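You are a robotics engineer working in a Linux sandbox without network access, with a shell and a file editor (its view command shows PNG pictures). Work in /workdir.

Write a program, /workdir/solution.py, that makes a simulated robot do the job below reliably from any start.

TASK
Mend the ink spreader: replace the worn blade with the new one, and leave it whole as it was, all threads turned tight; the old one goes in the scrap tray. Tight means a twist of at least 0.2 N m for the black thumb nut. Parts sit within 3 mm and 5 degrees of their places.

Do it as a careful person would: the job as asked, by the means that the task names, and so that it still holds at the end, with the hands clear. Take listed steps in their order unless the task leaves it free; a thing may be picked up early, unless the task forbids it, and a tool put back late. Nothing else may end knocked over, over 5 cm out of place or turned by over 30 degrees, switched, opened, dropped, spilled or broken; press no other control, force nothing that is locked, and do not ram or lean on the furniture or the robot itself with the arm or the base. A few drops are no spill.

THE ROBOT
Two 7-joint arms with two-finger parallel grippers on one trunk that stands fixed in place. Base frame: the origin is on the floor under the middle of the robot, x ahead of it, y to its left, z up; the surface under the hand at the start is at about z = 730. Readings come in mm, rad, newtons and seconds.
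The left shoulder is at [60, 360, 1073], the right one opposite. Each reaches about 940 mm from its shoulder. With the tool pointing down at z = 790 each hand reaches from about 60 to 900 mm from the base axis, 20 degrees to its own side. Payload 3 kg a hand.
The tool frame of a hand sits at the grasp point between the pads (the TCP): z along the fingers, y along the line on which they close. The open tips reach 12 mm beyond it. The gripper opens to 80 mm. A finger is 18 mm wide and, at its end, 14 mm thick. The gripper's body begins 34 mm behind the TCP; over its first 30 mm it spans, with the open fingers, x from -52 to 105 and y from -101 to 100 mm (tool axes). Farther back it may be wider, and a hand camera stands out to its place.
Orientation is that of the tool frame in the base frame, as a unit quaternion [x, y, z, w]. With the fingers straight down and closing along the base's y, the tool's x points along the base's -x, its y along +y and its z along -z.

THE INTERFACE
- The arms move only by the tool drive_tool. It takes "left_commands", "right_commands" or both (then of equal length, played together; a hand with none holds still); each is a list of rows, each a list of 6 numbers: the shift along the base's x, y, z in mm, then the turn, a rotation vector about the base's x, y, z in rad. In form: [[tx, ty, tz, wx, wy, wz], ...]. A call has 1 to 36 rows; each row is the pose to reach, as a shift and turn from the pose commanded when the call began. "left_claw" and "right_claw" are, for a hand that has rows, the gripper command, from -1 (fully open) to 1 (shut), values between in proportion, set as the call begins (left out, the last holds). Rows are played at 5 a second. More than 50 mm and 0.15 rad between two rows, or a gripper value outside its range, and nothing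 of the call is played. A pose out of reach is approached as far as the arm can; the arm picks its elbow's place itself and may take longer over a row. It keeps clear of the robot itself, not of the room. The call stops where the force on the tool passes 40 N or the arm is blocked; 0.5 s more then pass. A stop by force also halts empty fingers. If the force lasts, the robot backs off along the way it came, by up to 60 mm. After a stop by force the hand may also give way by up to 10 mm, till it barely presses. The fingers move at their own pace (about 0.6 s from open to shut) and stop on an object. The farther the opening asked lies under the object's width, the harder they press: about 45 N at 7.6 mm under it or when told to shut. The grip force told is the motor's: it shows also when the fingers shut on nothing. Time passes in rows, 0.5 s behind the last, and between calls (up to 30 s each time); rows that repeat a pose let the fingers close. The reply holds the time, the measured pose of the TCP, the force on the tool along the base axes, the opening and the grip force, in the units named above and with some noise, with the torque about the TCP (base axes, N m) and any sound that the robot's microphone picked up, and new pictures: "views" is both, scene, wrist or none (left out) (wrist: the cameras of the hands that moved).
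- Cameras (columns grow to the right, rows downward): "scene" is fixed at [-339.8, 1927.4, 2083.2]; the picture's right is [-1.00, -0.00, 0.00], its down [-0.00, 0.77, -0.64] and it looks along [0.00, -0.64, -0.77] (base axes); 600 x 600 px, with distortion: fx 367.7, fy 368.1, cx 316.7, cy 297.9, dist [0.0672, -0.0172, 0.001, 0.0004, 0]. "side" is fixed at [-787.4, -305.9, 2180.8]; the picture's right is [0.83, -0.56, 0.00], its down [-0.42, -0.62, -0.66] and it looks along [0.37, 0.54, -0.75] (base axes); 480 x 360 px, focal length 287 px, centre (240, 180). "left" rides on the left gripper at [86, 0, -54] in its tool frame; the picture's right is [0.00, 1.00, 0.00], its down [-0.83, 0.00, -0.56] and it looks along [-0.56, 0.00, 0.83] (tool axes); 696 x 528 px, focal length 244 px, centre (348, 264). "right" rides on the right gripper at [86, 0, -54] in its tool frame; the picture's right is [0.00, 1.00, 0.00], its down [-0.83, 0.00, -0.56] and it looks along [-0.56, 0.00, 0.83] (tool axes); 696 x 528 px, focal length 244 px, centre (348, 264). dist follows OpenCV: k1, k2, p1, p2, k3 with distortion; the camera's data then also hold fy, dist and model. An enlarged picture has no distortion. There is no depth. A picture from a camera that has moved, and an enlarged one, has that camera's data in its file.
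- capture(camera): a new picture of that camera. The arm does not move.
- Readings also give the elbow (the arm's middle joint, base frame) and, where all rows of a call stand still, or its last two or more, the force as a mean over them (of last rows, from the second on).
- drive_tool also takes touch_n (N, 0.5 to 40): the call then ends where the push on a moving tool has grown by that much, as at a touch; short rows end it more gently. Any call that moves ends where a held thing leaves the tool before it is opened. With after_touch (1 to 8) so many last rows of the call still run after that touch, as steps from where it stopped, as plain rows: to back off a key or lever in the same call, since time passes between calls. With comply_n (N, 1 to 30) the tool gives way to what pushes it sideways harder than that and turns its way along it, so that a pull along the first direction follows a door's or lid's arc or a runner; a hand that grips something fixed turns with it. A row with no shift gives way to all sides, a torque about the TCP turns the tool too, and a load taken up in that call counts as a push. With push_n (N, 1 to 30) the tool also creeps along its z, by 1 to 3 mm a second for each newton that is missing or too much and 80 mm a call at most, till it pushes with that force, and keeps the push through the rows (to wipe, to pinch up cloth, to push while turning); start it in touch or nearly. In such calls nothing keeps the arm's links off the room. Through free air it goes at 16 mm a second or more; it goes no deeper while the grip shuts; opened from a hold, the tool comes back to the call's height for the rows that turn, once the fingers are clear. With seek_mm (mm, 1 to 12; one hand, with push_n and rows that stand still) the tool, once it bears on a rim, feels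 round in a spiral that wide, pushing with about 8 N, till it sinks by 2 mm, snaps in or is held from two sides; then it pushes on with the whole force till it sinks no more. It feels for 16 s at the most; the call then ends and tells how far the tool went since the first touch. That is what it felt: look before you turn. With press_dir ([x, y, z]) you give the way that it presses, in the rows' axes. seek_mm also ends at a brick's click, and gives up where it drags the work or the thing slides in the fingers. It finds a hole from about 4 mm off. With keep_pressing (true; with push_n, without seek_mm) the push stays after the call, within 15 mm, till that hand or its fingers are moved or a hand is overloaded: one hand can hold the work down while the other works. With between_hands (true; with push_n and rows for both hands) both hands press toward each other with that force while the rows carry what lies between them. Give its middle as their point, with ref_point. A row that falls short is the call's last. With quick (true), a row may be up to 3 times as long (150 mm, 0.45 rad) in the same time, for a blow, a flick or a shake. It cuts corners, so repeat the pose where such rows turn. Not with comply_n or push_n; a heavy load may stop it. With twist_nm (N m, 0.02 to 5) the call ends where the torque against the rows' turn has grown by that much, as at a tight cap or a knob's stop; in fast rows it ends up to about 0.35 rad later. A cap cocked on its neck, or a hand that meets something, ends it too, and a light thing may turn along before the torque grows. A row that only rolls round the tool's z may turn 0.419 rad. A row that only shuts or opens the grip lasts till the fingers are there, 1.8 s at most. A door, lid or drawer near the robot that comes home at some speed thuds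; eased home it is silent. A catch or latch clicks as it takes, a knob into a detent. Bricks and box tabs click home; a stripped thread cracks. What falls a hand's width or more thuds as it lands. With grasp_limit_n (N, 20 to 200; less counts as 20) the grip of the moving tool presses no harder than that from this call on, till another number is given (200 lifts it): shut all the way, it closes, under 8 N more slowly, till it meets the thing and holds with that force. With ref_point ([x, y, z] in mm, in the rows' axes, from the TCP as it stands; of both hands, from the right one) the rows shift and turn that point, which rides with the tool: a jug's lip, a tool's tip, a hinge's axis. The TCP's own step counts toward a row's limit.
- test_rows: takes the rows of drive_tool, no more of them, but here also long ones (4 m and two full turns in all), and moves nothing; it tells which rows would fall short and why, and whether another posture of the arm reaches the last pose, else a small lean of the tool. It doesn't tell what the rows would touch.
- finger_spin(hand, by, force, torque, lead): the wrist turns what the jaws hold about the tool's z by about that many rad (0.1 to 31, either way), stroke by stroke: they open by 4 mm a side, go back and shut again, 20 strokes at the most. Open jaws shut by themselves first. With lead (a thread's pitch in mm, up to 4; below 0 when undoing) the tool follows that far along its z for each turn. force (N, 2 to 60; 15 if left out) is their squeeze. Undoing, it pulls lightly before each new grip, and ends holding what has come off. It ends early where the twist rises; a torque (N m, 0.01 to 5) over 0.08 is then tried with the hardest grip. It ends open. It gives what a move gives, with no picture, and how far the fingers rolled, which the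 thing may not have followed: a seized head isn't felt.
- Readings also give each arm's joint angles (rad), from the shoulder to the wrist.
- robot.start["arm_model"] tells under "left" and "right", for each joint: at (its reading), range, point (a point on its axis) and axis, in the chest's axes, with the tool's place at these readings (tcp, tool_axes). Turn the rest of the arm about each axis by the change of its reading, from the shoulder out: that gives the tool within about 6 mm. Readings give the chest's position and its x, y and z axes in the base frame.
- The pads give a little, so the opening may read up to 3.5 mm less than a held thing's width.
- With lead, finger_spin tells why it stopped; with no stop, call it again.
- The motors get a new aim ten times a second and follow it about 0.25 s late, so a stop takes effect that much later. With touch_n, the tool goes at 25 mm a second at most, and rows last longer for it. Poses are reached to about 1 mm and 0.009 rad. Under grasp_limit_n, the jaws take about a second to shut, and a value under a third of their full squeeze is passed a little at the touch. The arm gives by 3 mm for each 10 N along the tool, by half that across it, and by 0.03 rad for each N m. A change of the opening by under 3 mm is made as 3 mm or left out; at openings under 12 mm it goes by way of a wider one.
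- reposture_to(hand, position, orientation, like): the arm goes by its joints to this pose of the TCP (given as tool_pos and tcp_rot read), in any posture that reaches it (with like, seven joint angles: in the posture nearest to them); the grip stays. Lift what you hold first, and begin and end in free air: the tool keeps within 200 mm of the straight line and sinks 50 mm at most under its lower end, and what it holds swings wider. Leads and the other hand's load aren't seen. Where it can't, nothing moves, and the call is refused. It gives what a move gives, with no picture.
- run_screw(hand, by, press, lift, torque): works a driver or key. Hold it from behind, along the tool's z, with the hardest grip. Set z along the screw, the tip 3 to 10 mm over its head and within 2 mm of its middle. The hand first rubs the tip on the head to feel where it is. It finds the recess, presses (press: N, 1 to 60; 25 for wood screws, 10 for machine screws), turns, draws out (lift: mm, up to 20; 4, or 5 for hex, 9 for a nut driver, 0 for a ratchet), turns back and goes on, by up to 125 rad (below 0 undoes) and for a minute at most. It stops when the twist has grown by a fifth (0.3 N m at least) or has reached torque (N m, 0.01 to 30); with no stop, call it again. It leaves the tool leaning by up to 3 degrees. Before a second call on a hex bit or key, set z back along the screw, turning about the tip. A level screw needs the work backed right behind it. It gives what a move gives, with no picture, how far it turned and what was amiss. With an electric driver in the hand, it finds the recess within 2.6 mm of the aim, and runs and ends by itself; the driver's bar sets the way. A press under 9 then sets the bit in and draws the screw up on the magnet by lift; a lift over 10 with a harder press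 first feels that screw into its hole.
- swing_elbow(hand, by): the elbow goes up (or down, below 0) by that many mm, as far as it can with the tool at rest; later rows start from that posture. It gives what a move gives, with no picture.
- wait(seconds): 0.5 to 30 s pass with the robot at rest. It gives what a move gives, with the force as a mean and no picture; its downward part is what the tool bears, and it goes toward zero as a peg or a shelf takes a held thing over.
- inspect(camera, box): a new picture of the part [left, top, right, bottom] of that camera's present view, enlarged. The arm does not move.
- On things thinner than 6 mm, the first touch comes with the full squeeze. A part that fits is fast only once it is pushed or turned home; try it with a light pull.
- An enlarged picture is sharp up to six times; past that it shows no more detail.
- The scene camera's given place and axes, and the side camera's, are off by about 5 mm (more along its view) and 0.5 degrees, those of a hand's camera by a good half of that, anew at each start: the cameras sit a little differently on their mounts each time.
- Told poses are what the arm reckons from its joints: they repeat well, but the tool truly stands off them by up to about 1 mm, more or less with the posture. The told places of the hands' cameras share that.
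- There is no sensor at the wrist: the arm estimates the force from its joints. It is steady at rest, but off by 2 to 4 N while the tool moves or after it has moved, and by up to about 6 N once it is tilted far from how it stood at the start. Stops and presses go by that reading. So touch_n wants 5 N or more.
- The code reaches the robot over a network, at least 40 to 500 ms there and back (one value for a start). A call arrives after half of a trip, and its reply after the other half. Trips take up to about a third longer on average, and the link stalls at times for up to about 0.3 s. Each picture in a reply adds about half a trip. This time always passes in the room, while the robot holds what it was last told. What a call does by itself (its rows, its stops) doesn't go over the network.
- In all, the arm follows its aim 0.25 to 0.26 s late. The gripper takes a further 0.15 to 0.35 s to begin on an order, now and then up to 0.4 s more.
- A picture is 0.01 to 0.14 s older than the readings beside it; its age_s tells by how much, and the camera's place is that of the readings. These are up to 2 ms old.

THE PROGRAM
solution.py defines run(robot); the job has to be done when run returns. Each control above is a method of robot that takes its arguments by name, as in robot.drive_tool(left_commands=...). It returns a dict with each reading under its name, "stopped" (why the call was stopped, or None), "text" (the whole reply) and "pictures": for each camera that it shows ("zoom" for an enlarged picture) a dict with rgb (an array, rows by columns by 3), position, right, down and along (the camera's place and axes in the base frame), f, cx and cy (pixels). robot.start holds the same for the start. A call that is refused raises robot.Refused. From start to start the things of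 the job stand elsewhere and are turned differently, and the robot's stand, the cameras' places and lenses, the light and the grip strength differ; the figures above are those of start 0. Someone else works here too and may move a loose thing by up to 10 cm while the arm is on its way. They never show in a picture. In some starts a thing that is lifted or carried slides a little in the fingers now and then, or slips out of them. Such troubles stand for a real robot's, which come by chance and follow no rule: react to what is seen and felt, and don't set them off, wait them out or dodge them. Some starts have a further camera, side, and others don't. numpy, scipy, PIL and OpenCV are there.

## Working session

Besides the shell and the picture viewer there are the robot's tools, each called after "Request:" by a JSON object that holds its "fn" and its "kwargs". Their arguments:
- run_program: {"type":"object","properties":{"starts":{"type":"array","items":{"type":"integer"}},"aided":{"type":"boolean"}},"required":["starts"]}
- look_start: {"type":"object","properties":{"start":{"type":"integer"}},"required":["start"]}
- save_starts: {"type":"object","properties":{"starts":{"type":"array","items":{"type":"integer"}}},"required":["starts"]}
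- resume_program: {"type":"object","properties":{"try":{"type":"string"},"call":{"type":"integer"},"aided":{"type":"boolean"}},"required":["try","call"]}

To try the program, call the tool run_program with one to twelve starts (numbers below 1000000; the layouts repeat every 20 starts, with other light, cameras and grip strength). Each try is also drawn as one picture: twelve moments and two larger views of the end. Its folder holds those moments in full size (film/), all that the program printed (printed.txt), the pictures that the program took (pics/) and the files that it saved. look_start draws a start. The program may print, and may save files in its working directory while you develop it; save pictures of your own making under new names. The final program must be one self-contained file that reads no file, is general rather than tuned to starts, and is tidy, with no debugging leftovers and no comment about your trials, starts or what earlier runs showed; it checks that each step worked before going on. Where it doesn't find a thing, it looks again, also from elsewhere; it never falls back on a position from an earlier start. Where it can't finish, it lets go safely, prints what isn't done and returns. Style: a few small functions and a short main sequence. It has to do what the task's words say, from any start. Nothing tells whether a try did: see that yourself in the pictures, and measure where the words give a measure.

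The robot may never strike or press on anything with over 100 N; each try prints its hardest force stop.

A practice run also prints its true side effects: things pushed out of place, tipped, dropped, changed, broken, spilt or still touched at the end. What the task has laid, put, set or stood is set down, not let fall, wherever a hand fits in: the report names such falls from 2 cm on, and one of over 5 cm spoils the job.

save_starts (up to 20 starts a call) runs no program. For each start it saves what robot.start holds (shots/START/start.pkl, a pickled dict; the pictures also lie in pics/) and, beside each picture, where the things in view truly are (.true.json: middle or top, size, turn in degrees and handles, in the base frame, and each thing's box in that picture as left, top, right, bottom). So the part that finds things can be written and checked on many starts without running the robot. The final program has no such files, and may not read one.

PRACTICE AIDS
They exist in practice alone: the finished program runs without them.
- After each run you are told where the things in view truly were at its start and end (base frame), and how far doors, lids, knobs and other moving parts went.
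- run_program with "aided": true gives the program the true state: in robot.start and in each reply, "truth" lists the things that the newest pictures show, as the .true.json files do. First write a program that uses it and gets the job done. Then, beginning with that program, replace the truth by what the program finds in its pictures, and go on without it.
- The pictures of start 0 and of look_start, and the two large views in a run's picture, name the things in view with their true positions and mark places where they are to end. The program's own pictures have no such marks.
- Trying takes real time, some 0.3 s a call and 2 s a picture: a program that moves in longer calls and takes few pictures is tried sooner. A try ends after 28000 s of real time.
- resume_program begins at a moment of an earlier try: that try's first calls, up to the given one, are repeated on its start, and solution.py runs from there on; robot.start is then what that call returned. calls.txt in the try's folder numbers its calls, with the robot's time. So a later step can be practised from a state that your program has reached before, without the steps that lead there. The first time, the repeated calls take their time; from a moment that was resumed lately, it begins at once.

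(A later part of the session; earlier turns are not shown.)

View /tmp/m.png

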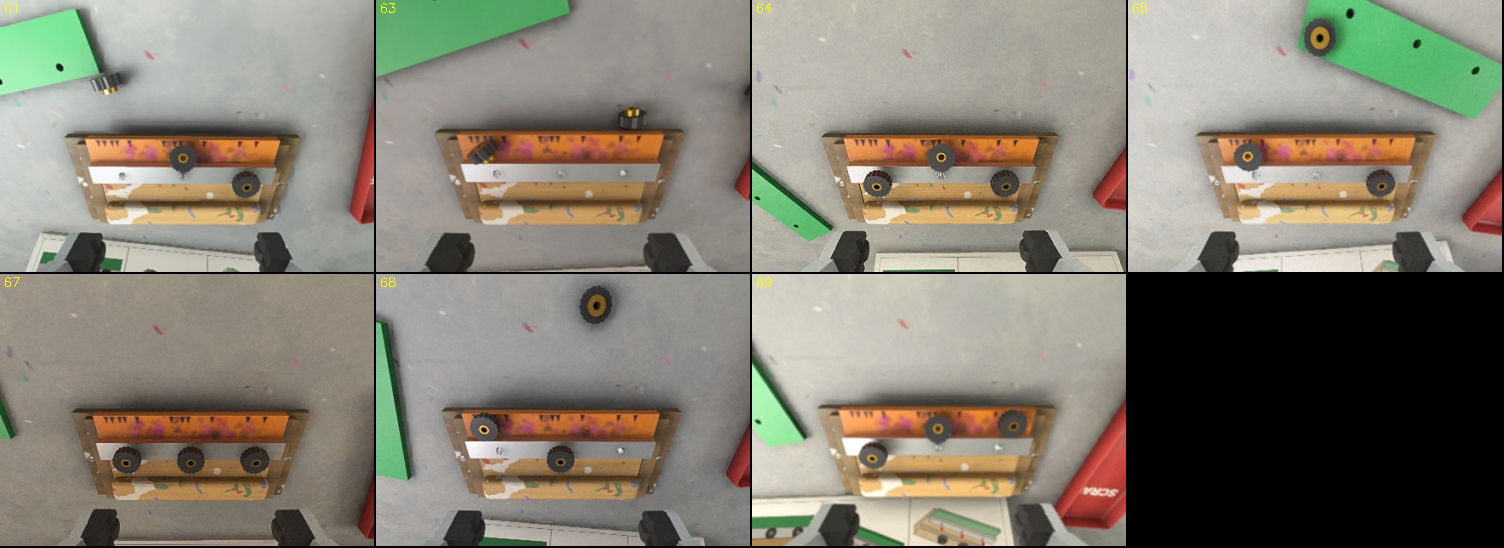

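```bash
cd /workdir && wc -l dev/main.py && sed -n 1,480p dev/main.py
```

```text
941 dev/main.py
"""Replace the blade of the ink spreader (squeegee).

Nuts off, clamp bar off, worn blade into the scrap tray, new blade on, bar on, nuts tight.
Lengths are in mm and angles in degrees, in the base frame.
"""
from collections import namedtuple
from dataclasses import dataclass

import cv2
import numpy as np
from scipy.optimize import least_squares
from scipy.spatial.transform import Rotation
import pickle  # dev
np.set_printoptions(suppress=True, precision=2, linewidth=200)  # dev
LOG = open('log.txt', 'w'); SHOTS = []  # dev
def note(*a): print(*[round(float(x), 2) if isinstance(x, (float, np.floating)) else x for x in a], file=LOG, flush=True)  # dev
def keep(view, tag, **more): SHOTS.append(tag); pickle.dump(dict(rgb=view.rgb.astype(np.uint8), f=view.focal, cx=view.centre[0] + .5, cy=view.centre[1] + .5, right=view.told_axes[0], down=view.told_axes[1], along=view.told_axes[2], tool=view.tcp, mount=view.mount, tag=tag, **more), open('shot%03d.pkl' % len(SHOTS), 'wb'))  # dev

UP = np.array([0.0, 0.0, 1.0])

# The robot
BENCH = 730.0       # nominal height of the bench; each hand refines it by touch
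TIP = 12.0          # the finger tips reach this far beyond the TCP
GRIP = 15.5         # height of the TCP over the underside of a held part
REACH = 785.0       # from the shoulder, level, with the tool pointing down
TRAVEL = 88.0       # height of the TCP over the bench at which a load clears the spreader
SWEEP = 160.0       # one stroke of the wrist on a nut

# The spreader; heights are over the bench
SPACING = 65.0      # between studs
STUD_TIP = 49.0
LEAD = 1.0
THREAD = 5.2        # how far a nut travels from its seat until it comes off
TORQUE = 0.45       # N m, a good twice what counts as tight
TRAY_FLOOR = 4.0

SURE = 0.35         # the least score at which an outline counts as seen
TRIES = 5           # at each step


class Trouble(Exception):
    """A step did not work out."""


def require(condition, complaint):
    if not condition:
        raise Trouble(complaint)


# ---------------------------------------------------------------- geometry

class Row(namedtuple("Row", "middle along")):
    """Three studs, nuts or holes in line: the middle one and the unit direction."""

    def point(self, k):
        return self.middle + k * SPACING * self.along

    @property
    def left(self):
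        return unit(np.cross(UP, self.along))

    def at_height(self, z):
        return Row(at_height(self.middle, z), unit(at_height(self.along, 0)))


@dataclass(eq=False)
class Part:
    name: str
    length: float
    width: float
    height: float
    seat: float = 0.0       # height of its underside when it is fitted
    marks: tuple = ()       # which points of its row are holes
    offset: float = 0.0     # its middle lies this far to the left of its holes
    colour: str = None
    stud: int = 0           # the stud under its middle hole
    undone: float = 0.0     # how far a nut stands over its seat
    loose: Row = None       # where it was last seen on the bench, if it lies there

    @property
    def is_nut(self):
        return self.marks == (0,)

    def middle(self, row):
        return row.middle + self.offset * row.left

    def distance(self, row, points, fingers=False):
        """How far points lie outside its outline, or outside that with the room for fingers at its sides."""
        x, y = (abs((points - self.middle(row)) @ axis) for axis in (row.along, row.left))
        body = np.maximum(x - self.length / 2, y - self.width / 2)
        return np.minimum(body, np.maximum(x - 12, y - self.width / 2 - 23)) if fingers and self.marks else body


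def unit(v):
    return v / np.linalg.norm(v)


def at_height(p, z):
    return np.array([p[0], p[1], z], float)


def apart(a, b):
    """Level distance between two points."""
    return float(np.hypot(a[0] - b[0], a[1] - b[1]))


def heading(angle):
    return np.array([np.cos(np.radians(angle)), np.sin(np.radians(angle)), 0.0])


def angle_of(v):
    return float(np.degrees(np.arctan2(v[1], v[0])))


def wrap(angle, middle=0.0):
    return (angle - middle + 180) % 360 - 180 + middle


def about_z(angle):
    return Rotation.from_rotvec(np.radians(angle) * UP)


def down(yaw):
    """Fingers down; the hand camera looks along `yaw`."""
    return about_z(yaw) * Rotation.from_quat([0, 1, 0, 0])


def yaw_of(rot):
    return angle_of(rot.apply([-1, 0, 0]))


def grid(half, step):
    """Level square of offsets; the first index runs along x, the second along y."""
    line = np.arange(-round(half / step), round(half / step) + 1) * step
    return np.stack(np.meshgrid(line, line, [0.0], indexing="ij"), -1)[:, :, 0]


# ---------------------------------------------------------------- vision

class View:
    """A hand camera's picture. `mount` is its offset from the TCP and its turn, in its own axes."""

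    def __init__(self, picture, tcp, mount):
        self.rgb = np.asarray(picture["rgb"], np.float32)
        self.focal = picture["f"]
        self.centre = np.array([picture["cx"], picture["cy"]]) - 0.5
        self.told_axes = np.array([picture[k] for k in ("right", "down", "along")], float)
        self.tcp = tcp
        self.set_mount(mount)

    def set_mount(self, mount):
        self.mount = mount  # dev
        self.eye = self.tcp + mount[:3] @ self.told_axes
        self.axes = Rotation.from_rotvec(mount[3:]).as_matrix() @ self.told_axes
        return self

    def project(self, points):
        q = (points - self.eye) @ self.axes.T
        return self.focal * q[..., :2] / np.maximum(q[..., 2:], 1) + self.centre

    def sample(self, image, points):
        return cv2.remap(image, self.project(points).astype(np.float32), None, cv2.INTER_LINEAR)

    def plan(self, points):
        """The colours seen at these points, with the colour cast taken out."""
        pixels = self.rgb[::4, ::4].reshape(-1, 3) + 1
        grey = pixels[np.ptp(pixels, axis=1) < 0.25 * pixels.max(1)]
        cast = np.median(grey / grey.mean(1, keepdims=True), axis=0) if len(grey) > 500 else 1
        return self.sample(self.rgb / np.float32(cast), points)


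def circle(centre, radius, count=32):
    """An outline is an array of (point, tangent) pairs."""
    spokes = np.array([heading(a) for a in np.arange(count) * 360 / count])
    return np.stack([centre + radius * spokes, np.cross(UP, spokes)], 1)


def hole_outline(centre, eye):
    return circle(centre, 3.45)


def ring_outline(centre, eye):
    """The brass bush in the top of a nut."""
    return np.concatenate([circle(centre, 4.8), circle(centre, 2.95)])


def stud_outline(tip, eye):
    """The flat tip of a stud, the near side of its chamfer, and its flanks."""
    toward = unit(at_height(eye - tip, 0))
    shoulder = circle(tip - 2 * UP, 3.0, 24)
    shoulder = shoulder[(shoulder[:, 0] - tip) @ toward > -1]
    flanks = [[tip - depth * UP + side * np.cross(UP, toward), UP]
              for depth in (2.5, 3.5, 4.5, 5.5) for side in (-3, 3)]
    return np.concatenate([circle(tip, 1.8), shoulder, flanks])


def edge_score(view, outline):
    """A function that tells how well the outline, shifted about, lies on edges in the picture."""
    points = outline[:, 0]
    blur = max(1.0, 0.15 * view.focal / ((points[0] - view.eye) @ view.axes[2]))
    image = cv2.GaussianBlur(np.log(view.rgb + 20), (0, 0), blur) * np.float32(blur / 8)
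    du, dv = cv2.Sobel(image, -1, 1, 0), cv2.Sobel(image, -1, 0, 1)
    tangents = view.project(points + 0.1 * outline[:, 1]) - view.project(points)
    tu, tv = (tangents / np.linalg.norm(tangents, axis=1, keepdims=True)).T[..., None]

    def score(shifts):
        gu, gv = (view.sample(d, points + shifts[:, None]) for d in (du, dv))
        edge = np.linalg.norm(gu * tv - gv * tu, axis=-1) - np.linalg.norm(gu * tu + gv * tv, axis=-1)
        edge = np.maximum(edge, 0)
        return (edge / (edge + 0.05)).mean(1)

    return score


def match(views, outline, guess, span):
    """The point, level with the guess and within `span` of it, at which all views show the outline; and its score."""
    scorers = [edge_score(view, outline(guess, view.eye)) for view in views]
    best = np.zeros(3)
    for half, step in ((span, max(0.1, span / 60)), (0.3, 0.03)):
        shifts = best + grid(half, step).reshape(-1, 3)
        scores = np.mean([score(shifts) for score in scorers], axis=0)
        best = shifts[scores.argmax()]
    for view in views: keep(view, outline.__name__, guess=guess, span=span, shift=best, score=scores.max())  # dev
    note('    match', len(SHOTS), outline.__name__, guess, best[:2], scores.max(), [round(float(f(best[None])[0]), 2) for f in scorers] if views[1:] else '')  # dev
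    return guess + best, float(scores.max())


def tint(rgb, colour):
    """How surely each pixel has this colour, from 0 to 1."""
    r, g, b = np.moveaxis(rgb / (rgb.max(-1, keepdims=True) + 15), -1, 0)
    margin = {"green": g - np.maximum(r, b) - 0.11,
              "red": r - g - 1.5 * abs(g - b) - 0.15,
              "orange": np.minimum(2 * r - g - b - 0.65, g - b - 0.08)}[colour]
    return np.clip(margin / 0.08, 0, 1)


def ring_mean(image, inner, outer):
    radius = np.linalg.norm(grid(outer, 1), axis=-1)
    kernel = np.float32((radius >= inner) & (radius <= outer))
    return cv2.filter2D(image, -1, kernel / kernel.sum())


def nut_map(rgb):
    """High where a brass ring lies in a colourless disc. One pixel is 1 mm."""
    level = ring_mean(rgb.max(-1), 0, 5) + 20
    brass = ring_mean(rgb[..., :2].min(-1) - rgb[..., 2], 0, 5)
    return (brass - 1.5 * ring_mean(np.ptp(rgb, axis=-1), 7, 11)) / level


def hole_map(rgb):
    """High where a dark spot lies in bare metal. One pixel is 1 mm."""
    level = np.log(rgb.max(-1) + 20)
    dark = ring_mean(level, 5, 8) - ring_mean(level, 0, 2.5)
    chroma = ring_mean(np.ptp(rgb, axis=-1) / (rgb.max(-1) + 15), 4, 8)
    return dark * np.clip((0.25 - chroma) / 0.1, 0, 1) * (rgb.max(-1) > 0)


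def bare_map(rgb, seeds):
    """1 on the smooth, unbroken surface on which most seeds lie, -1 off it, 0 out of view. One pixel is 2 mm."""
    rgb = cv2.medianBlur(np.uint8(np.clip(rgb, 0, 255)), 9)
    steps = cv2.morphologyEx(np.log(np.float32(rgb) + 20), cv2.MORPH_GRADIENT, np.ones((3, 3))).max(-1)
    in_view = cv2.erode(rgb.max(-1), np.ones((5, 5))) > 0
    smooth = in_view & (steps < 0.06)
    labels = cv2.connectedComponents(np.uint8(smooth), connectivity=4)[1]
    bare = smooth & (labels == np.bincount(labels[seeds & smooth], minlength=1).argmax())
    return 2 * bare - in_view


def find_row(spots, points):
    """The best three evenly spaced peaks of a map, and the lowest of their values."""
    wide = cv2.dilate(spots, np.ones((7, 7), np.uint8))
    peaks = np.argwhere((spots == wide) & (spots > 0.02))
    peaks = peaks[np.argsort(-spots[tuple(peaks.T)])[:40]]
    best = None, 0.0
    for a in peaks:
        for b in peaks:
            if abs(np.linalg.norm(b - a) - 2 * SPACING) < 8:
                score = min(spots[tuple(a)], spots[tuple(b)], wide[tuple((a + b) // 2)])
                if score > best[1]:
                    p, q = points[tuple(a)], points[tuple(b)]
                    best = Row((p + q) / 2, unit(q - p)), float(score)
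    return best


def find_oblong(view, part, near, half):
    """Middle and direction of the best oblong like this part in the plane of `near`, and its score."""
    points = near + grid(half, 2)
    mask = tint(view.plan(points), part.colour)
    offsets = grid(part.length / 2 + 24, 2)

    def score(angle):
        beyond = np.maximum(abs(offsets @ heading(angle)) - part.length / 2,
                            abs(offsets @ heading(angle + 90)) - part.width / 2)
        inside = np.clip(0.5 - beyond / 2, 0, 1)
        border = np.clip((14 - beyond) / 2, 0, 1) - inside
        result = cv2.filter2D(mask, -1, np.float32(inside / inside.sum() - 0.6 * border / border.sum()),
                              borderType=cv2.BORDER_CONSTANT)
        return float(result.max()), angle, points[result >= result.max() - 0.003].mean(0)

    rough = max((score(a) for a in range(0, 180, 6)), key=lambda s: s[0])[1]
    value, angle, middle = max((score(rough + a) for a in np.arange(-5, 5.1, 0.5)), key=lambda s: s[0])
    note('    oblong', len(SHOTS), part.name, middle, angle, value)  # dev
    return Row(middle, heading(angle)), value


def fit_row(sightings, guess, doubt):
    """The row whose points lie on the sighted rays [(k, eye, point)], and its widest miss.

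    `doubt` is how far its height may differ from the guess.
    """
    def row(x):
        return Row(x[:3], unit(guess.along + (x[3] * guess.left + x[4] * UP) / SPACING))

    def errors(x):
        misses = [np.cross(row(x).point(k) - eye, unit(p - eye)) for k, eye, p in sightings]
        return np.r_[np.concatenate(misses), 0.001 * x[3], np.r_[x[2] - guess.middle[2], x[4]] * 0.1 / doubt]

    fit = least_squares(errors, np.r_[guess.middle, 0, 0])
    return row(fit.x), float(np.abs(fit.fun).max())


def fit_mount(seen, mount, guess):
    """The camera mount and the row that explain [(view, k, pixel)], and the typical miss in pixels."""
    def row(x):
        return Row(guess.middle + np.r_[x[6:8], 0], about_z(x[8]).apply(guess.along))

    def errors(x):
        misses = [view.set_mount(x[:6]).project(row(x).point(k)) - pixel for view, k, pixel in seen]
        return np.r_[np.concatenate(misses) / 0.3, (x[:6] - mount) / np.repeat([3, 0.005], 3)]

    fit = least_squares(errors, np.r_[mount, 0, 0, 0], loss="soft_l1", x_scale="jac")
    return fit.x[:6], row(fit.x), 0.3 * float(np.percentile(np.abs(fit.fun[:-6]), 80))


# ---------------------------------------------------------------- one arm

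class Arm:
    def __init__(self, robot, side):
        self.robot, self.side = robot, side
        self.sign = 1 if side == "left" else -1
        self.shoulder = np.array([60.0, 360.0 * self.sign, 0.0])
        self.bench = BENCH      # the bench and the studs as this arm reckons them
        self.studs = None
        self.load = None        # the part in the hand, and its row in the tool frame
        self.grasp = None
        self.read(robot.start)
        self.first_joints = self.joints
        picture = robot.start["pictures"][side]
        axes = np.array([picture[k] for k in ("right", "down", "along")])
        self.mount = np.r_[axes @ (picture["position"] - self.pos), 0, 0, 0]
        self.first_view, self.first_rot = View(picture, self.pos, self.mount), self.rot

    def read(self, reply):
        self.pos = np.array(reply[self.side + "_tool_pos"], float)
        self.rot = Rotation.from_quat(reply[self.side + "_tcp_rot"])
        self.joints = [float(angle) for angle in reply[self.side + "_joint angles"]]
        wrist = self.sign * np.degrees(self.joints[6])
        self.yaw = wrap(yaw_of(self.rot), angle_of(self.pos - self.shoulder) + wrist)
        self.width = reply[self.side + "_grip_width"]
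        self.stopped = reply["stopped"]
        self.reply = {k: v for k, v in reply.items() if k not in ('pictures', 'arm_model', 'truth')}  # dev

    def show(self, tag):  # dev
        r = self.reply  # dev
        note(tag, self.side[0], 't', r['t'], np.round(self.pos, 1), 'yaw', round(self.yaw, 1), 'w', self.width, r[self.side + '_grasp_force'], 'F', np.array(r[self.side + '_contact_force']), 'Tz', r[self.side + '_wrist_torque'][2], 'q', np.round(r[self.side + '_joint angles'], 1)[[0, 2, 3, 6]], (self.stopped or '').replace('the force on the tool changed by as much as was asked', 'TOUCH').split('; the commanded')[0][:200], [l for l in r['text'].split('\n') if not l.startswith(('left', 'right', 'chest', 't:', 'stopped'))] or '')  # dev

    def reaches(self, p):
        return apart(p, self.shoulder) <= REACH

    def within_reach(self, p, margin=25):
        """The nearest point to `p` that is comfortably within reach."""
        excess = max(0, apart(p, self.shoulder) - REACH + margin)
        return p - excess * unit(at_height(p - self.shoulder, 0))

    def facing(self, part, row):
        """The orientation for gripping a part; on a fitted strip the camera is on this arm's own side."""
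        return down(angle_of(row.along if part.is_nut else -self.sign * row.along))

    def play(self, rows, **options):
        options[self.side + "_commands"] = np.array(rows, float).tolist()
        self.read(self.robot.drive_tool(**options))
        if self.stopped and 'touch_n' not in options and 'twist_nm' not in options: self.show('   STOP')  # dev

    def move(self, pos, rot=None, step=30.0, share=1.0, **options):
        """Go straight to a pose (or a share of the way); tell whether the move ran to its end."""
        shift, turn, lean = pos - self.pos, 0.0, np.zeros(3)
        if rot is not None:
            turn = wrap(yaw_of(rot) - self.yaw)
            if abs(turn) > 20:
                turn = wrap(yaw_of(rot), angle_of(pos - self.shoulder) - 45 * self.sign) - self.yaw
            lean = (about_z(-turn) * rot * self.rot.inv()).as_rotvec()
        count = int(max(np.linalg.norm(shift) / step, abs(turn) / 7.5, np.linalg.norm(lean) / 0.03)) + 1
        rows = [np.r_[k * shift, (about_z(k * turn) * Rotation.from_rotvec(k * lean)).as_rotvec()]
                for k in share * np.r_[1:count + 1, count] / count]
        self.play(rows[:36], **options)
        if count > 35 and not self.stopped:
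            return self.move(pos, rot, step, **options)
        return not self.stopped

    def go(self, pos, rot=None, step=30.0):
        for _ in range(3):
            require(self.move(pos, rot, step), "a move was stopped")
            if np.linalg.norm(pos - self.pos) < 4 and (rot is None or (rot * self.rot.inv()).magnitude() < 0.05):
                return
            note('  SHORT of', pos, rot is not None and yaw_of(rot), self.joints); self.show('  ')  # dev
        raise Trouble("a place is out of reach")

    def rise(self, height=TRAVEL):
        if self.pos[2] < self.bench + height - 3:
            self.go(at_height(self.pos, self.bench + height), step=15)

    def travel(self, pos, rot=None):
        """Up, across and down; the crossing keeps in front of whatever stands behind the spreader."""
        self.rise()
        start, over = self.pos, at_height(pos, max(pos[2], self.bench + TRAVEL))
        back = self.studs.middle[0] + 15 if self.studs else np.inf
        if apart(start, over) > 40:
            if start[0] > back + 5:
                self.go(np.r_[back, start[1:]])
            if over[0] > back + 5:
                self.go(np.r_[back, over[1:]], rot)
        self.go(over, rot)
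        if over[2] > pos[2]:
            self.go(pos, step=15)

    def settle(self, pos, rot):
        """Work off the last fraction of a millimetre."""
        for _ in range(8):
            if apart(pos, self.pos) < 0.3 and abs(pos - self.pos)[2] < 1 and (rot * self.rot.inv()).magnitude() < 0.006:
                break
            require(self.move(pos, rot, share=0.5), "a move was stopped short")
        note('    settle', _, self.pos - pos, np.degrees((rot * self.rot.inv()).as_rotvec()))  # dev

    def lower(self, z, force=6.0):
        """Straight down until it touches or gets to `z`; tell whether it touched."""
        return not self.move(at_height(self.pos, z), step=2, touch_n=force)

    def jaws(self, opening):
        self.play([np.zeros(6)], **{self.side + "_claw": float(np.clip(1 - opening / 40, -1, 1))})

    def holds(self, part):
        return part.width - 4 < self.width < part.width + 2.5

    def roll(self, angle, step=23.0, **options):
        """Turn on the spot, counter-clockwise as seen from above; tell whether it ran to its end."""
        count = int(abs(angle) / step) + 1
        self.play([np.r_[0, 0, 0, UP * np.radians(angle) * k / count] for k in range(1, count + 1)], **options)
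        return not self.stopped

    def stroke_start(self, angle):
        """The yaw from which a stroke by this angle begins."""
        return -45 * self.sign - np.sign(angle) * SWEEP / 2

    def stroke(self, nut, angle, step=23.0, **options):
        """Grip a nut, turn it, let go and turn back; tell whether the turn ran to its end."""
        self.jaws(0)
        require(self.holds(nut), "the fingers do not get hold of a nut")
        free = self.roll(angle, step, **options)
        self.show('  stroke %.2f' % nut.undone)  # dev
        nut.undone = max(0.0, nut.undone + (self.yaw - self.stroke_start(angle)) / 360 * LEAD)
        self.jaws(nut.width + 10)
        self.roll(self.stroke_start(angle) - self.yaw)
        return free

    def spin_off(self):
        """One more stroke and a light pull; tell whether the nut has come off in the hand."""
        self.read(self.robot.finger_spin(hand=self.side, by=-np.radians(SWEEP), lead=-LEAD, force=20))
        self.show('  spin')  # dev
        return "come off" in (self.stopped or "")

    def is_wound(self):
        """Whether the shoulder has wandered round, which costs the hand much of its turn."""
        return abs(self.joints[2]) > 1.7

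    def home(self):
        """Out of the other arm's way, and back into the usual posture."""
        place = np.array([400, 420 * self.sign, self.bench + 290])
        if apart(self.pos, place) > 10:
            self.rise(150)
            self.travel(place, down(0))
```

```bash
cd /workdir && sed -n 480,1000p dev/main.py
```

```text
            self.travel(place, down(0))
        if self.is_wound():
            self.show('  wound')  # dev
            self.read(self.robot.reposture_to(hand=self.side, position=place.tolist(),
                                              orientation=down(0).as_quat().tolist(), like=self.first_joints))
            self.show('  unwound')  # dev

    def look(self, box=None):
        """A picture, or an enlarged part of one, taken once the hand has come to rest."""
        self.read(self.robot.wait(seconds=0.5))
        if box:
            return View(self.robot.inspect(camera=self.side, box=box)["pictures"]["zoom"], self.pos, self.mount)
        view = View(self.robot.capture(camera=self.side)["pictures"][self.side], self.pos, self.mount)
        keep(view, 'look')  # dev
        return view

    def look_closely(self, point, span):
        """An enlarged picture of a small feature that lies within `span` of a point."""
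        corners = point + grid(span + 6, span + 6).reshape(-1, 3)
        first = self.first_view.set_mount(self.mount)
        pixels = first.project(first.tcp + (self.first_rot * self.rot.inv()).apply(corners - self.pos))
        full = np.array(first.rgb.shape[1::-1], float)
        size = full * np.clip((np.ptp(pixels, axis=0) / full).max(), 1 / 6, 1)
        corner = np.clip((pixels.min(0) + pixels.max(0) - size) / 2, 0, full - size)
        return self.look([int(v) for v in np.r_[corner, corner + size]])

    def sight(self, outline, guess, span):
        """Find a small feature near `guess`: the eye, a point on the ray to it, and the score."""
        view = self.look_closely(guess, span)
        return view.eye, *match([view], outline, guess, span)

    def measure(self, part, guess, span, doubt=0.05):
        """The row of a part's holes, which should lie within `span` of the guess."""
        outline = ring_outline if part.is_nut else hole_outline
        found = [(k, *self.sight(outline, guess.point(k), span)) for k in part.marks]
        sightings = [(k, eye, point) for k, eye, point, score in found if score > SURE]
        require(len(sightings) > len(part.marks) / 2, f"the {part.name} is not where it should be")
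        row, miss = fit_row(sightings, guess, doubt)
        note('   measure', part.name, row.middle - guess.middle, (row.along - guess.along) * 65, miss)  # dev
        require(miss < 1.0, f"the {part.name} does not lie as it should")
        return row

    def held_row(self):
        return Row(self.pos + self.rot.apply(self.grasp.middle), self.rot.apply(self.grasp.along))

    def note_grasp(self, row):
        self.grasp = Row(*self.rot.inv().apply([row.middle - self.pos, row.along]))

    def pose_for(self, row, over=0.0, centred=False):
        """The tool pose that brings the held part's holes, or its middle, this far over a row."""
        now = self.held_row()
        turn = about_z(wrap(angle_of(row.along) - angle_of(now.along)))
        rot = Rotation.from_rotvec(np.cross(turn.apply(now.along), row.along)) * turn * self.rot
        holes = row.middle - centred * self.load.offset * row.left
        return holes + over * UP - rot.apply(self.grasp.middle), rot

    def release(self):
        self.jaws(self.load.width + 8)
        self.load = None
        self.rise()


# ---------------------------------------------------------------- the job

class Job:
    def __init__(self, robot):
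        self.arms = [Arm(robot, "left"), Arm(robot, "right")]
        self.nuts = [Part("thumb nut", 28, 28, 15.2, seat=43, marks=(0,), stud=k) for k in (-1, 1, 0)]
        self.bar = Part("clamp bar", 200, 22, 10, seat=33, marks=(-1, 0, 1))
        self.worn = Part("worn blade", 200, 50, 9, seat=24, marks=(-1, 0, 1), offset=13, colour="orange")
        self.new = Part("new blade", 200, 50, 9, seat=24, marks=(-1, 0, 1), offset=13, colour="green")
        self.tray = Part("scrap tray", 245, 95, 25, colour="red")
        self.cradle = Part("cradle", 270, 140, 49, offset=-32)
        self.studs = None
        self.spots = self.bare = None       # a grid of points, and which of them lie on free bench

    # ------------------------------------------------------------ getting to know the bench

    def survey(self):
        """Find the spreader by its three nuts, the tray, the new blade and the free parts of the bench."""
        views = [arm.first_view for arm in self.arms]
        for x in (470, 590):
            for arm in self.arms:
                arm.go(np.array([x, 190 * arm.sign, BENCH + 290]), down(0))
                views.append(arm.look())
        rows = [found for found in map(self.spot_spreader, views) if found[0]]
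        require(rows, "the spreader is not to be seen")
        self.studs = self.cradle.loose = max(rows, key=lambda found: found[1])[0].at_height(BENCH)
        for arm in self.arms:
            arm.studs = self.studs
        for part in (self.new, self.tray):
            found = [find_oblong(view, part, self.studs.middle + part.height * UP, 480) for view in views]
            part.loose = max(found, key=lambda f: f[1])[0]
        self.spots = self.studs.middle + grid(400, 2)
        front = abs(self.cradle.distance(self.studs, self.spots) - 60) < 40
        self.bare = sum(bare_map(view.plan(self.spots), front) for view in views) >= 0
        self.bare &= np.any([view.plan(self.spots).max(-1) > 0 for view in views], axis=0)
        self.bare |= self.gap(self.spots) < 28
        note('survey', self.studs, self.new.loose, self.tray.loose)  # dev

    def spot_spreader(self, view):
        """The row of nuts, directed so that the blade sticks out to its left, and its score."""
        nut = self.nuts[0]
        points = np.array([650, 0, BENCH + nut.seat + nut.height]) + grid(330, 1)
        row, score = find_row(nut_map(view.plan(points)), points)
        note('   row', row, score)  # dev
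        for along in (row.along, -row.along) if row else ():
            blade = Row(at_height(row.middle, BENCH + self.bar.seat), along)
            edge = np.array([[blade.point(k) + d * blade.left for d in (22, 26, 30)] for k in np.linspace(-1, 1, 15)])
            note('     orange', tint(view.plan(edge), "orange").mean())  # dev
            if tint(view.plan(edge), "orange").mean() > 0.4:
                return Row(row.middle, along), score
        return None, 0.0

    def calibrate(self, arm):
        """Learn how the camera sits and where the studs are, from the nuts seen from several sides."""
        self.step_aside(arm)
        nut = self.nuts[0]
        top = nut.seat + nut.height
        row, told, seen = self.studs.at_height(arm.bench + top), arm.mount, []
        arm.jaws(80)
        for yaw, height in ((0, 105), (55, 120), (-65, 105), (-135, 120)):
            arm.travel(at_height(arm.within_reach(row.middle, 50), arm.bench + height), down(yaw * arm.sign))
            view = arm.look()
            for k in (-1, 0, 1):
                point, score = match([view], ring_outline, row.point(k), 10 if seen[2:] else 18)
                if score > SURE:
                    seen.append((view, k, view.project(point)))
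            require(seen, "the nuts are not to be seen")
            arm.mount, row, miss = fit_mount(seen, told, row)
        arm.jaws(0)
        nearest = min((row.point(k) for k in (-1, 0, 1)), key=lambda p: apart(p, arm.shoulder))
        arm.travel(arm.within_reach(nearest, 0) + (TIP + 20) * UP, down(0))
        require(arm.lower(row.middle[2] + TIP - 12), "the hand does not find the top of a nut")
        arm.bench = arm.pos[2] - TIP - top
        arm.rise()
        arm.mount, row, miss = fit_mount(seen, told, row.at_height(arm.bench + top))
        note('calibrated', arm.side, arm.bench, arm.mount[:3] - told[:3], np.degrees(arm.mount[3:]), row, miss, len(seen))  # dev
        require(len(seen) >= 9 and miss < 0.7, "the views of the nuts do not agree")
        self.studs = self.cradle.loose = arm.studs = row.at_height(arm.bench)

    def step_aside(self, arm):
        for other in self.arms:
            if other is not arm or other.is_wound():
                other.home()

    def arm_for(self, *points):
        """The arm that reaches the first point and, as well as may be, the others."""
        arm = min(self.arms, key=lambda a: (not a.reaches(points[0]), max(apart(p, a.shoulder) for p in points)))
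        self.step_aside(arm)
        return arm

    def gap(self, points, ignoring=None, fingers=False):
        """How far points are from the things known to be on the bench."""
        things = [self.cradle, self.tray, self.new, self.worn, self.bar, *self.nuts]
        return np.min([t.distance(t.loose, points, fingers) for t in things if t.loose and t is not ignoring], axis=0)

    def seated(self, arm, part):
        """The row of a part's holes when it is fitted."""
        return Row(arm.studs.point(part.stud) + (part.seat + part.undone + part.height) * UP, arm.studs.along)

    def find(self, part):
        """Look for a loose part: first where it was last seen, then all round."""
        last = part.middle(part.loose)
        around = [self.studs.middle + [x, y, 0] for x in (-110, 40) for y in (-240, 0, 240)]
        for place in [last] + sorted(around, key=lambda p: apart(p, last)):
            arm = self.arm_for(place)
            x = min(place[0] - 30, self.studs.middle[0])
            arm.jaws(80)
            arm.travel(arm.within_reach(np.array([x, place[1], arm.bench + 200])), down(0))
            row = self.spot(arm, part, at_height(place, arm.bench + part.height))
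            if row:
                part.loose = row
                return row
        raise Trouble(f"the {part.name} is not to be seen")

    def spot(self, arm, part, near):
        view = arm.look()
        if part.colour:
            row, score = find_oblong(view, part, near, 280)
            if score < 0.6:
                return None
            rows = [Row(row.middle - sign * part.offset * row.left, sign * row.along) for sign in (1, -1)]
            return max(rows, key=lambda r: arm.sight(hole_outline, r.middle, 5)[2]) if part.offset else row
        points = near + grid(220, 1)
        if part.is_nut:
            spots = nut_map(view.plan(points)) * (self.gap(points, part) > 0)
            note('   nut', len(SHOTS), points[spots == spots.max()][0], spots.max())  # dev
            return Row(points[spots == spots.max()][0], heading(0)) if spots.max() > 0.03 else None
        row, score = find_row(hole_map(view.plan(points)), points)
        note('   bar', len(SHOTS), row, score)  # dev
        return Row(row.middle, row.along * np.sign(row.along @ part.loose.along)) if score > 0.2 else None

    def sight_studs(self, arm, part):
        """Look afresh at the studs that a part goes on: the spreader has some play in its cradle."""
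        tips = arm.studs.at_height(arm.bench + STUD_TIP)
        views = {part.stud + k: [] for k in part.marks}
        arm.jaws(80)
        for yaw in (-50, 0, 50):
            arm.travel(arm.within_reach(at_height(tips.point(part.stud), arm.bench + TRAVEL), 5), down(yaw))
            for k in views:
                views[k].append(arm.look_closely(tips.point(k), 3))
        found = [(k, *match(views[k], stud_outline, tips.point(k), 3)) for k in views]
        sightings = [(k, point + UP, point) for k, point, score in found if score > 0.7 * SURE]
        require(len(sightings) > len(views) / 2, "the studs are not to be seen")
        row, miss = fit_row(sightings, tips, 0.05)
        note('   studs', row.middle - tips.middle, (row.along - tips.along) * 65, miss)  # dev
        require(miss < 0.8, "the views of the studs do not agree")
        arm.studs = row.at_height(arm.bench)

    # ------------------------------------------------------------ moving parts

    def best_grip(self, part, row):
        """The row, turned if it is a nut's, and the shift along it at which the hand has room."""
        def room(option):
            turned, shift = option
            tcp = part.middle(turned) + shift * turned.along
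            fingers = self.gap(tcp + np.outer([-1, 1], turned.left) * (part.width / 2 + 14), part)
            palm = min(apart(tcp + d * turned.left, self.studs.point(k)) for d in range(-90, 91, 30) for k in (-1, 0, 1))
            return min(15, fingers.min(), palm - 25 if part.is_nut else 15)

        if not part.loose:
            return row, 0
        if part.is_nut:
            return max(((Row(row.middle, heading(a)), 0) for a in (0, 30, -30, 60, -60, 90)), key=room)
        return max(((row, shift) for shift in (0, 12, -12, 24, -24)), key=room)

    def pick(self, arm, part):
        """Take hold of a part, on the bench or on the studs, and lift it."""
        row = part.loose.at_height(arm.bench + part.height) if part.loose else self.seated(arm, part)
        row, shift = self.best_grip(part, row)

        def grip_at(row):
            return part.middle(row) + shift * row.along + (GRIP - part.height) * UP

        arm.jaws(part.width + 14)
        arm.travel(grip_at(row) + 32 * UP, arm.facing(part, row))
        if part.loose:
            row = arm.measure(part, row, 7).at_height(row.middle[2])
        arm.settle(at_height(grip_at(row), arm.pos[2]), arm.facing(part, row))
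        arm.lower(grip_at(row)[2])
        arm.show('  at grip')  # dev
        require(arm.pos[2] < grip_at(row)[2] + 2, f"something is in the way of the {part.name}")
        if part.loose:
            row = arm.measure(part, row, 3)
        arm.jaws(0)
        require(arm.holds(part), f"the hand does not hold the {part.name}")
        arm.note_grasp(row)
        lifted = arm.move(arm.pos + 30 * UP, step=4, touch_n=25)
        arm.show('  lifted')  # dev
        if not lifted and arm.holds(part):
            arm.lower(grip_at(row)[2])
        require(lifted and arm.holds(part), f"the {part.name} does not come up")
        arm.load = part

    def carrier(self, part, goal):
        """An arm that reaches both a part and its goal; if need be, the other one first brings the part nearer."""
        for _ in range(2):
            row = self.find(part) if part.loose else self.studs
            arm = self.arm_for(part.middle(row), goal)
            if arm.reaches(goal):
                return arm
            self.pick(arm, part)
            self.park(arm, self.arms)
        raise Trouble(f"the {part.name} is out of reach")

    def place_for(self, part, arms):
        """The nearest free place for a part, with room for the fingers, within reach of these arms."""
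        taken = np.float32(~self.bare | (self.gap(self.spots, part, fingers=True) < 0))
        allowed = self.spots[..., 0] < self.studs.middle[0] - 70
        for arm in arms:
            allowed &= np.linalg.norm((self.spots - arm.shoulder)[..., :2], axis=-1) < REACH - 20
        aim = self.studs.point(1.4 * part.stud) + (80 if part.is_nut else 140) * self.studs.left
        options = []
        for along in [heading(0)] if part.is_nut else [self.studs.along, -arms[0].sign * heading(0)]:
            shape = part.distance(Row(np.zeros(3), along), grid(120, 2), fingers=True) < 12
            fits = allowed & (cv2.filter2D(taken, -1, np.float32(shape), borderType=cv2.BORDER_REPLICATE) < 0.5)
            options += [Row(p, along) for p in self.spots[fits]]
        require(options, f"there is no room for the {part.name}")
        return min(options, key=lambda row: apart(row.middle, aim))

    def park(self, arm, users=()):
        """Set the part in the hand down on a free place."""
        part = arm.load
        for _ in range(3):
            place = self.place_for(part, [arm, *users]).at_height(arm.bench + part.height)
            arm.travel(at_height(part.middle(place), arm.bench + GRIP + 25), arm.facing(part, place))
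            require(arm.holds(part), f"the {part.name} slipped out of the hand")
            if arm.lower(arm.bench + GRIP - 7) and arm.pos[2] < arm.bench + GRIP + 6:
                arm.show('  parked')  # dev
                part.loose = place
                return arm.release()
            self.bare &= part.distance(place, self.spots) > 0
        raise Trouble(f"the {part.name} can't be set down")

    def let_go(self):
        """Empty both hands, setting down what they carry, and raise them."""
        for arm in self.arms:
            if arm.load and arm.holds(arm.load):
                self.park(arm)
            elif arm.load:
                arm.load.loose, arm.load = arm.held_row().at_height(arm.bench), None
            elif arm.pos[2] < arm.bench + TRAVEL - 3:
                arm.jaws(arm.width + 8)
            arm.rise()

    # ------------------------------------------------------------ the steps

    def reach_round(self, nut, angle):
        """Put the open jaws round a nut on its stud, ready for strokes by this angle."""
        arm = self.arm_for(self.studs.point(nut.stud))
        rot, row = down(arm.stroke_start(angle)), self.seated(arm, nut)
        arm.jaws(nut.width + 14)
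        arm.travel(row.middle + 32 * UP, rot)
        nut.loose = row     # to be looked for if it is not there
        centre = at_height(arm.measure(nut, row, 4).middle, arm.bench + nut.seat + GRIP + 2)
        nut.loose = None
        arm.settle(at_height(centre, arm.pos[2]), rot)
        require(not arm.lower(centre[2]), "something is in the way of a nut")
        return arm

    def unscrew(self, nut):
        if nut.loose:
            return self.find(nut)
        arm = self.reach_round(nut, SWEEP)
        while nut.undone < THREAD - 1:
            require(arm.stroke(nut, SWEEP), "a nut does not turn")
        place = at_height(arm.pos, arm.bench + nut.seat + nut.undone + GRIP)
        for _ in range(6):
            arm.move(place, down(arm.stroke_start(SWEEP)))
            if arm.spin_off():
                arm.load = nut
                arm.note_grasp(Row(arm.pos, heading(0)))
                arm.jaws(0)
                return self.park(arm)
            arm.roll(arm.stroke_start(SWEEP) - arm.yaw)
        raise Trouble("a nut does not come off")

    def lift_bar(self):
        arm = self.carrier(self.bar, self.studs.middle)
        self.pick(arm, self.bar)
        self.park(arm)

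    def scrap_worn_blade(self):
        if self.worn.loose and self.worn_blade_in_tray():
            return
        tray = self.find(self.tray)
        tray = Row(tray.middle, tray.along * np.sign(tray.along[0]))
        arm = self.carrier(self.worn, tray.middle)
        self.pick(arm, self.worn)
        arm.travel(*arm.pose_for(Row(tray.middle, -arm.sign * tray.along), over=self.worn.height + 12, centred=True))
        require(arm.holds(self.worn), "the worn blade slipped out of the hand")
        floor = arm.bench + TRAY_FLOOR + GRIP
        require(arm.lower(floor - 8) and arm.pos[2] < floor + 6, "the worn blade does not go into the tray")
        arm.show('  in tray')  # dev
        walls = np.array([[tray.middle + d * tray.along + side * tray.left - 5 * UP for d in range(-80, -30, 5)]
                          for side in (-42, 42)])
        note('   walls', tint(arm.look().plan(walls), "red").mean(1))  # dev
        require(tint(arm.look().plan(walls), "red").mean(1).min() > 0.5, "the tray is no longer there")
        self.worn.loose = arm.held_row()
        arm.release()

    def worn_blade_in_tray(self):
        blade = self.find(self.worn)
        ends = self.worn.middle(blade) + np.outer([-1, 1], blade.along) * self.worn.length / 2
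        note('   ends', self.tray.distance(self.tray.loose, ends))  # dev
        return self.tray.distance(self.tray.loose, ends).max() < 0

    def bring_over_studs(self, part):
        """Fetch a part and hold it with its holes just over the tips of the studs."""
        arm = self.carrier(part, part.middle(Row(self.studs.point(part.stud), self.studs.along)))
        self.sight_studs(arm, part)
        self.pick(arm, part)
        tips = self.seated(arm, part).at_height(arm.bench + STUD_TIP + part.height)
        if part.is_nut:
            tips = Row(tips.middle, about_z(arm.stroke_start(-SWEEP) - arm.yaw).apply(arm.held_row().along))
        arm.travel(*arm.pose_for(tips, over=15))
        require(arm.holds(part), f"the {part.name} slipped out of the hand")
        expected = arm.held_row()
        row = arm.measure(part, expected, 5, doubt=0.05 if part.is_nut else 1.0)
        require(apart(row.middle, expected.middle) < 1.6 or not part.is_nut, "a nut has slid in the fingers")
        arm.note_grasp(row)
        arm.settle(*arm.pose_for(tips, over=3))
        return arm

    def fit_strip(self, part):
        arm = self.bring_over_studs(part)
        seat = self.seated(arm, part)
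        arm.lower(arm.pose_for(seat)[0][2] - 4, force=12)
        arm.show('  seated')  # dev
        note('   seat error', arm.held_row().middle - seat.middle)  # dev
        require(arm.held_row().middle[2] < seat.middle[2] + 2.5, f"the {part.name} does not go down on the studs")
        part.loose = None
        arm.release()

    def start_nut(self, nut):
        arm = self.bring_over_studs(nut)
        note('   grasp', arm.grasp.middle)  # dev
        require(arm.lower(arm.pos[2] - 8), "a nut does not meet its stud")
        note('   nut bottom over tip', arm.held_row().middle - arm.studs.point(nut.stud) - (STUD_TIP + nut.height) * UP)  # dev
        place = arm.pos
        arm.load, nut.loose, nut.undone = None, None, THREAD
        for _ in range(3):
            arm.stroke(nut, -SWEEP, step=8, push_n=5)
            arm.move(place)

    def screw_on(self, nut):
        """Run a nut down till it meets its seat, snug it as far as the pads hold, and feel that it is tight."""
        if nut.loose:
            self.start_nut(nut)
        arm = self.reach_round(nut, -SWEEP)
        while nut.undone > 0.7:
            arm.stroke(nut, -SWEEP)
        for _ in range(10):
            if not arm.stroke(nut, -SWEEP, step=6, twist_nm=TORQUE):
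                arm.stroke(nut, -60, step=2.5, twist_nm=2 * TORQUE)
                if not arm.stroke(nut, -40, step=2.5, twist_nm=TORQUE):
                    nut.undone = 0.0
                    arm.rise()
                    return arm.measure(nut, self.seated(arm, nut), 2.5)
        raise Trouble("a nut does not get tight")

    def stand_clear(self):
        for arm in self.arms:
            arm.home()


def attempt(robot, job, step, *arguments):
    """Carry out a step, beginning it afresh if it goes wrong; return the last complaint if it never works."""
    for _ in range(TRIES):
        try:
            job.let_go()
            step(*arguments)
            return None
        except (Trouble, robot.Refused) as trouble:
            complaint = str(trouble)
            note('TROUBLE', trouble); print('retry:', step.__name__, trouble)  # dev
            [arm.look() for arm in job.arms if arm.pos[2] < 1000]  # dev
    return complaint


def run(robot):
    job = Job(robot)
    steps = [("finding the spreader", job.survey),
             *[(f"finding the studs with the {arm.side} hand", job.calibrate, arm) for arm in job.arms],
             *[(f"taking nut {nut.stud + 2} off", job.unscrew, nut) for nut in job.nuts],
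             ("taking the clamp bar off", job.lift_bar),
             ("putting the worn blade in the scrap tray", job.scrap_worn_blade),
             ("fitting the new blade", job.fit_strip, job.new),
             ("fitting the clamp bar", job.fit_strip, job.bar),
             *[(f"screwing nut {nut.stud + 2} on", job.screw_on, nut) for nut in job.nuts]]
    for index, (name, *step) in enumerate(steps):
        note('=====', index, name, 'calls', robot.calls)  # dev
        dump(job, index, robot)  # dev
        complaint = attempt(robot, job, *step)
        if complaint:
            print(f"Stopped while {name}: {complaint}. Not done:", "; ".join(s[0] for s in steps[index:]))
            break
    else:
        print("The blade is replaced and the three nuts are tight.")
    if attempt(robot, job, job.stand_clear):
        print("Not done: taking the hands away.")
```

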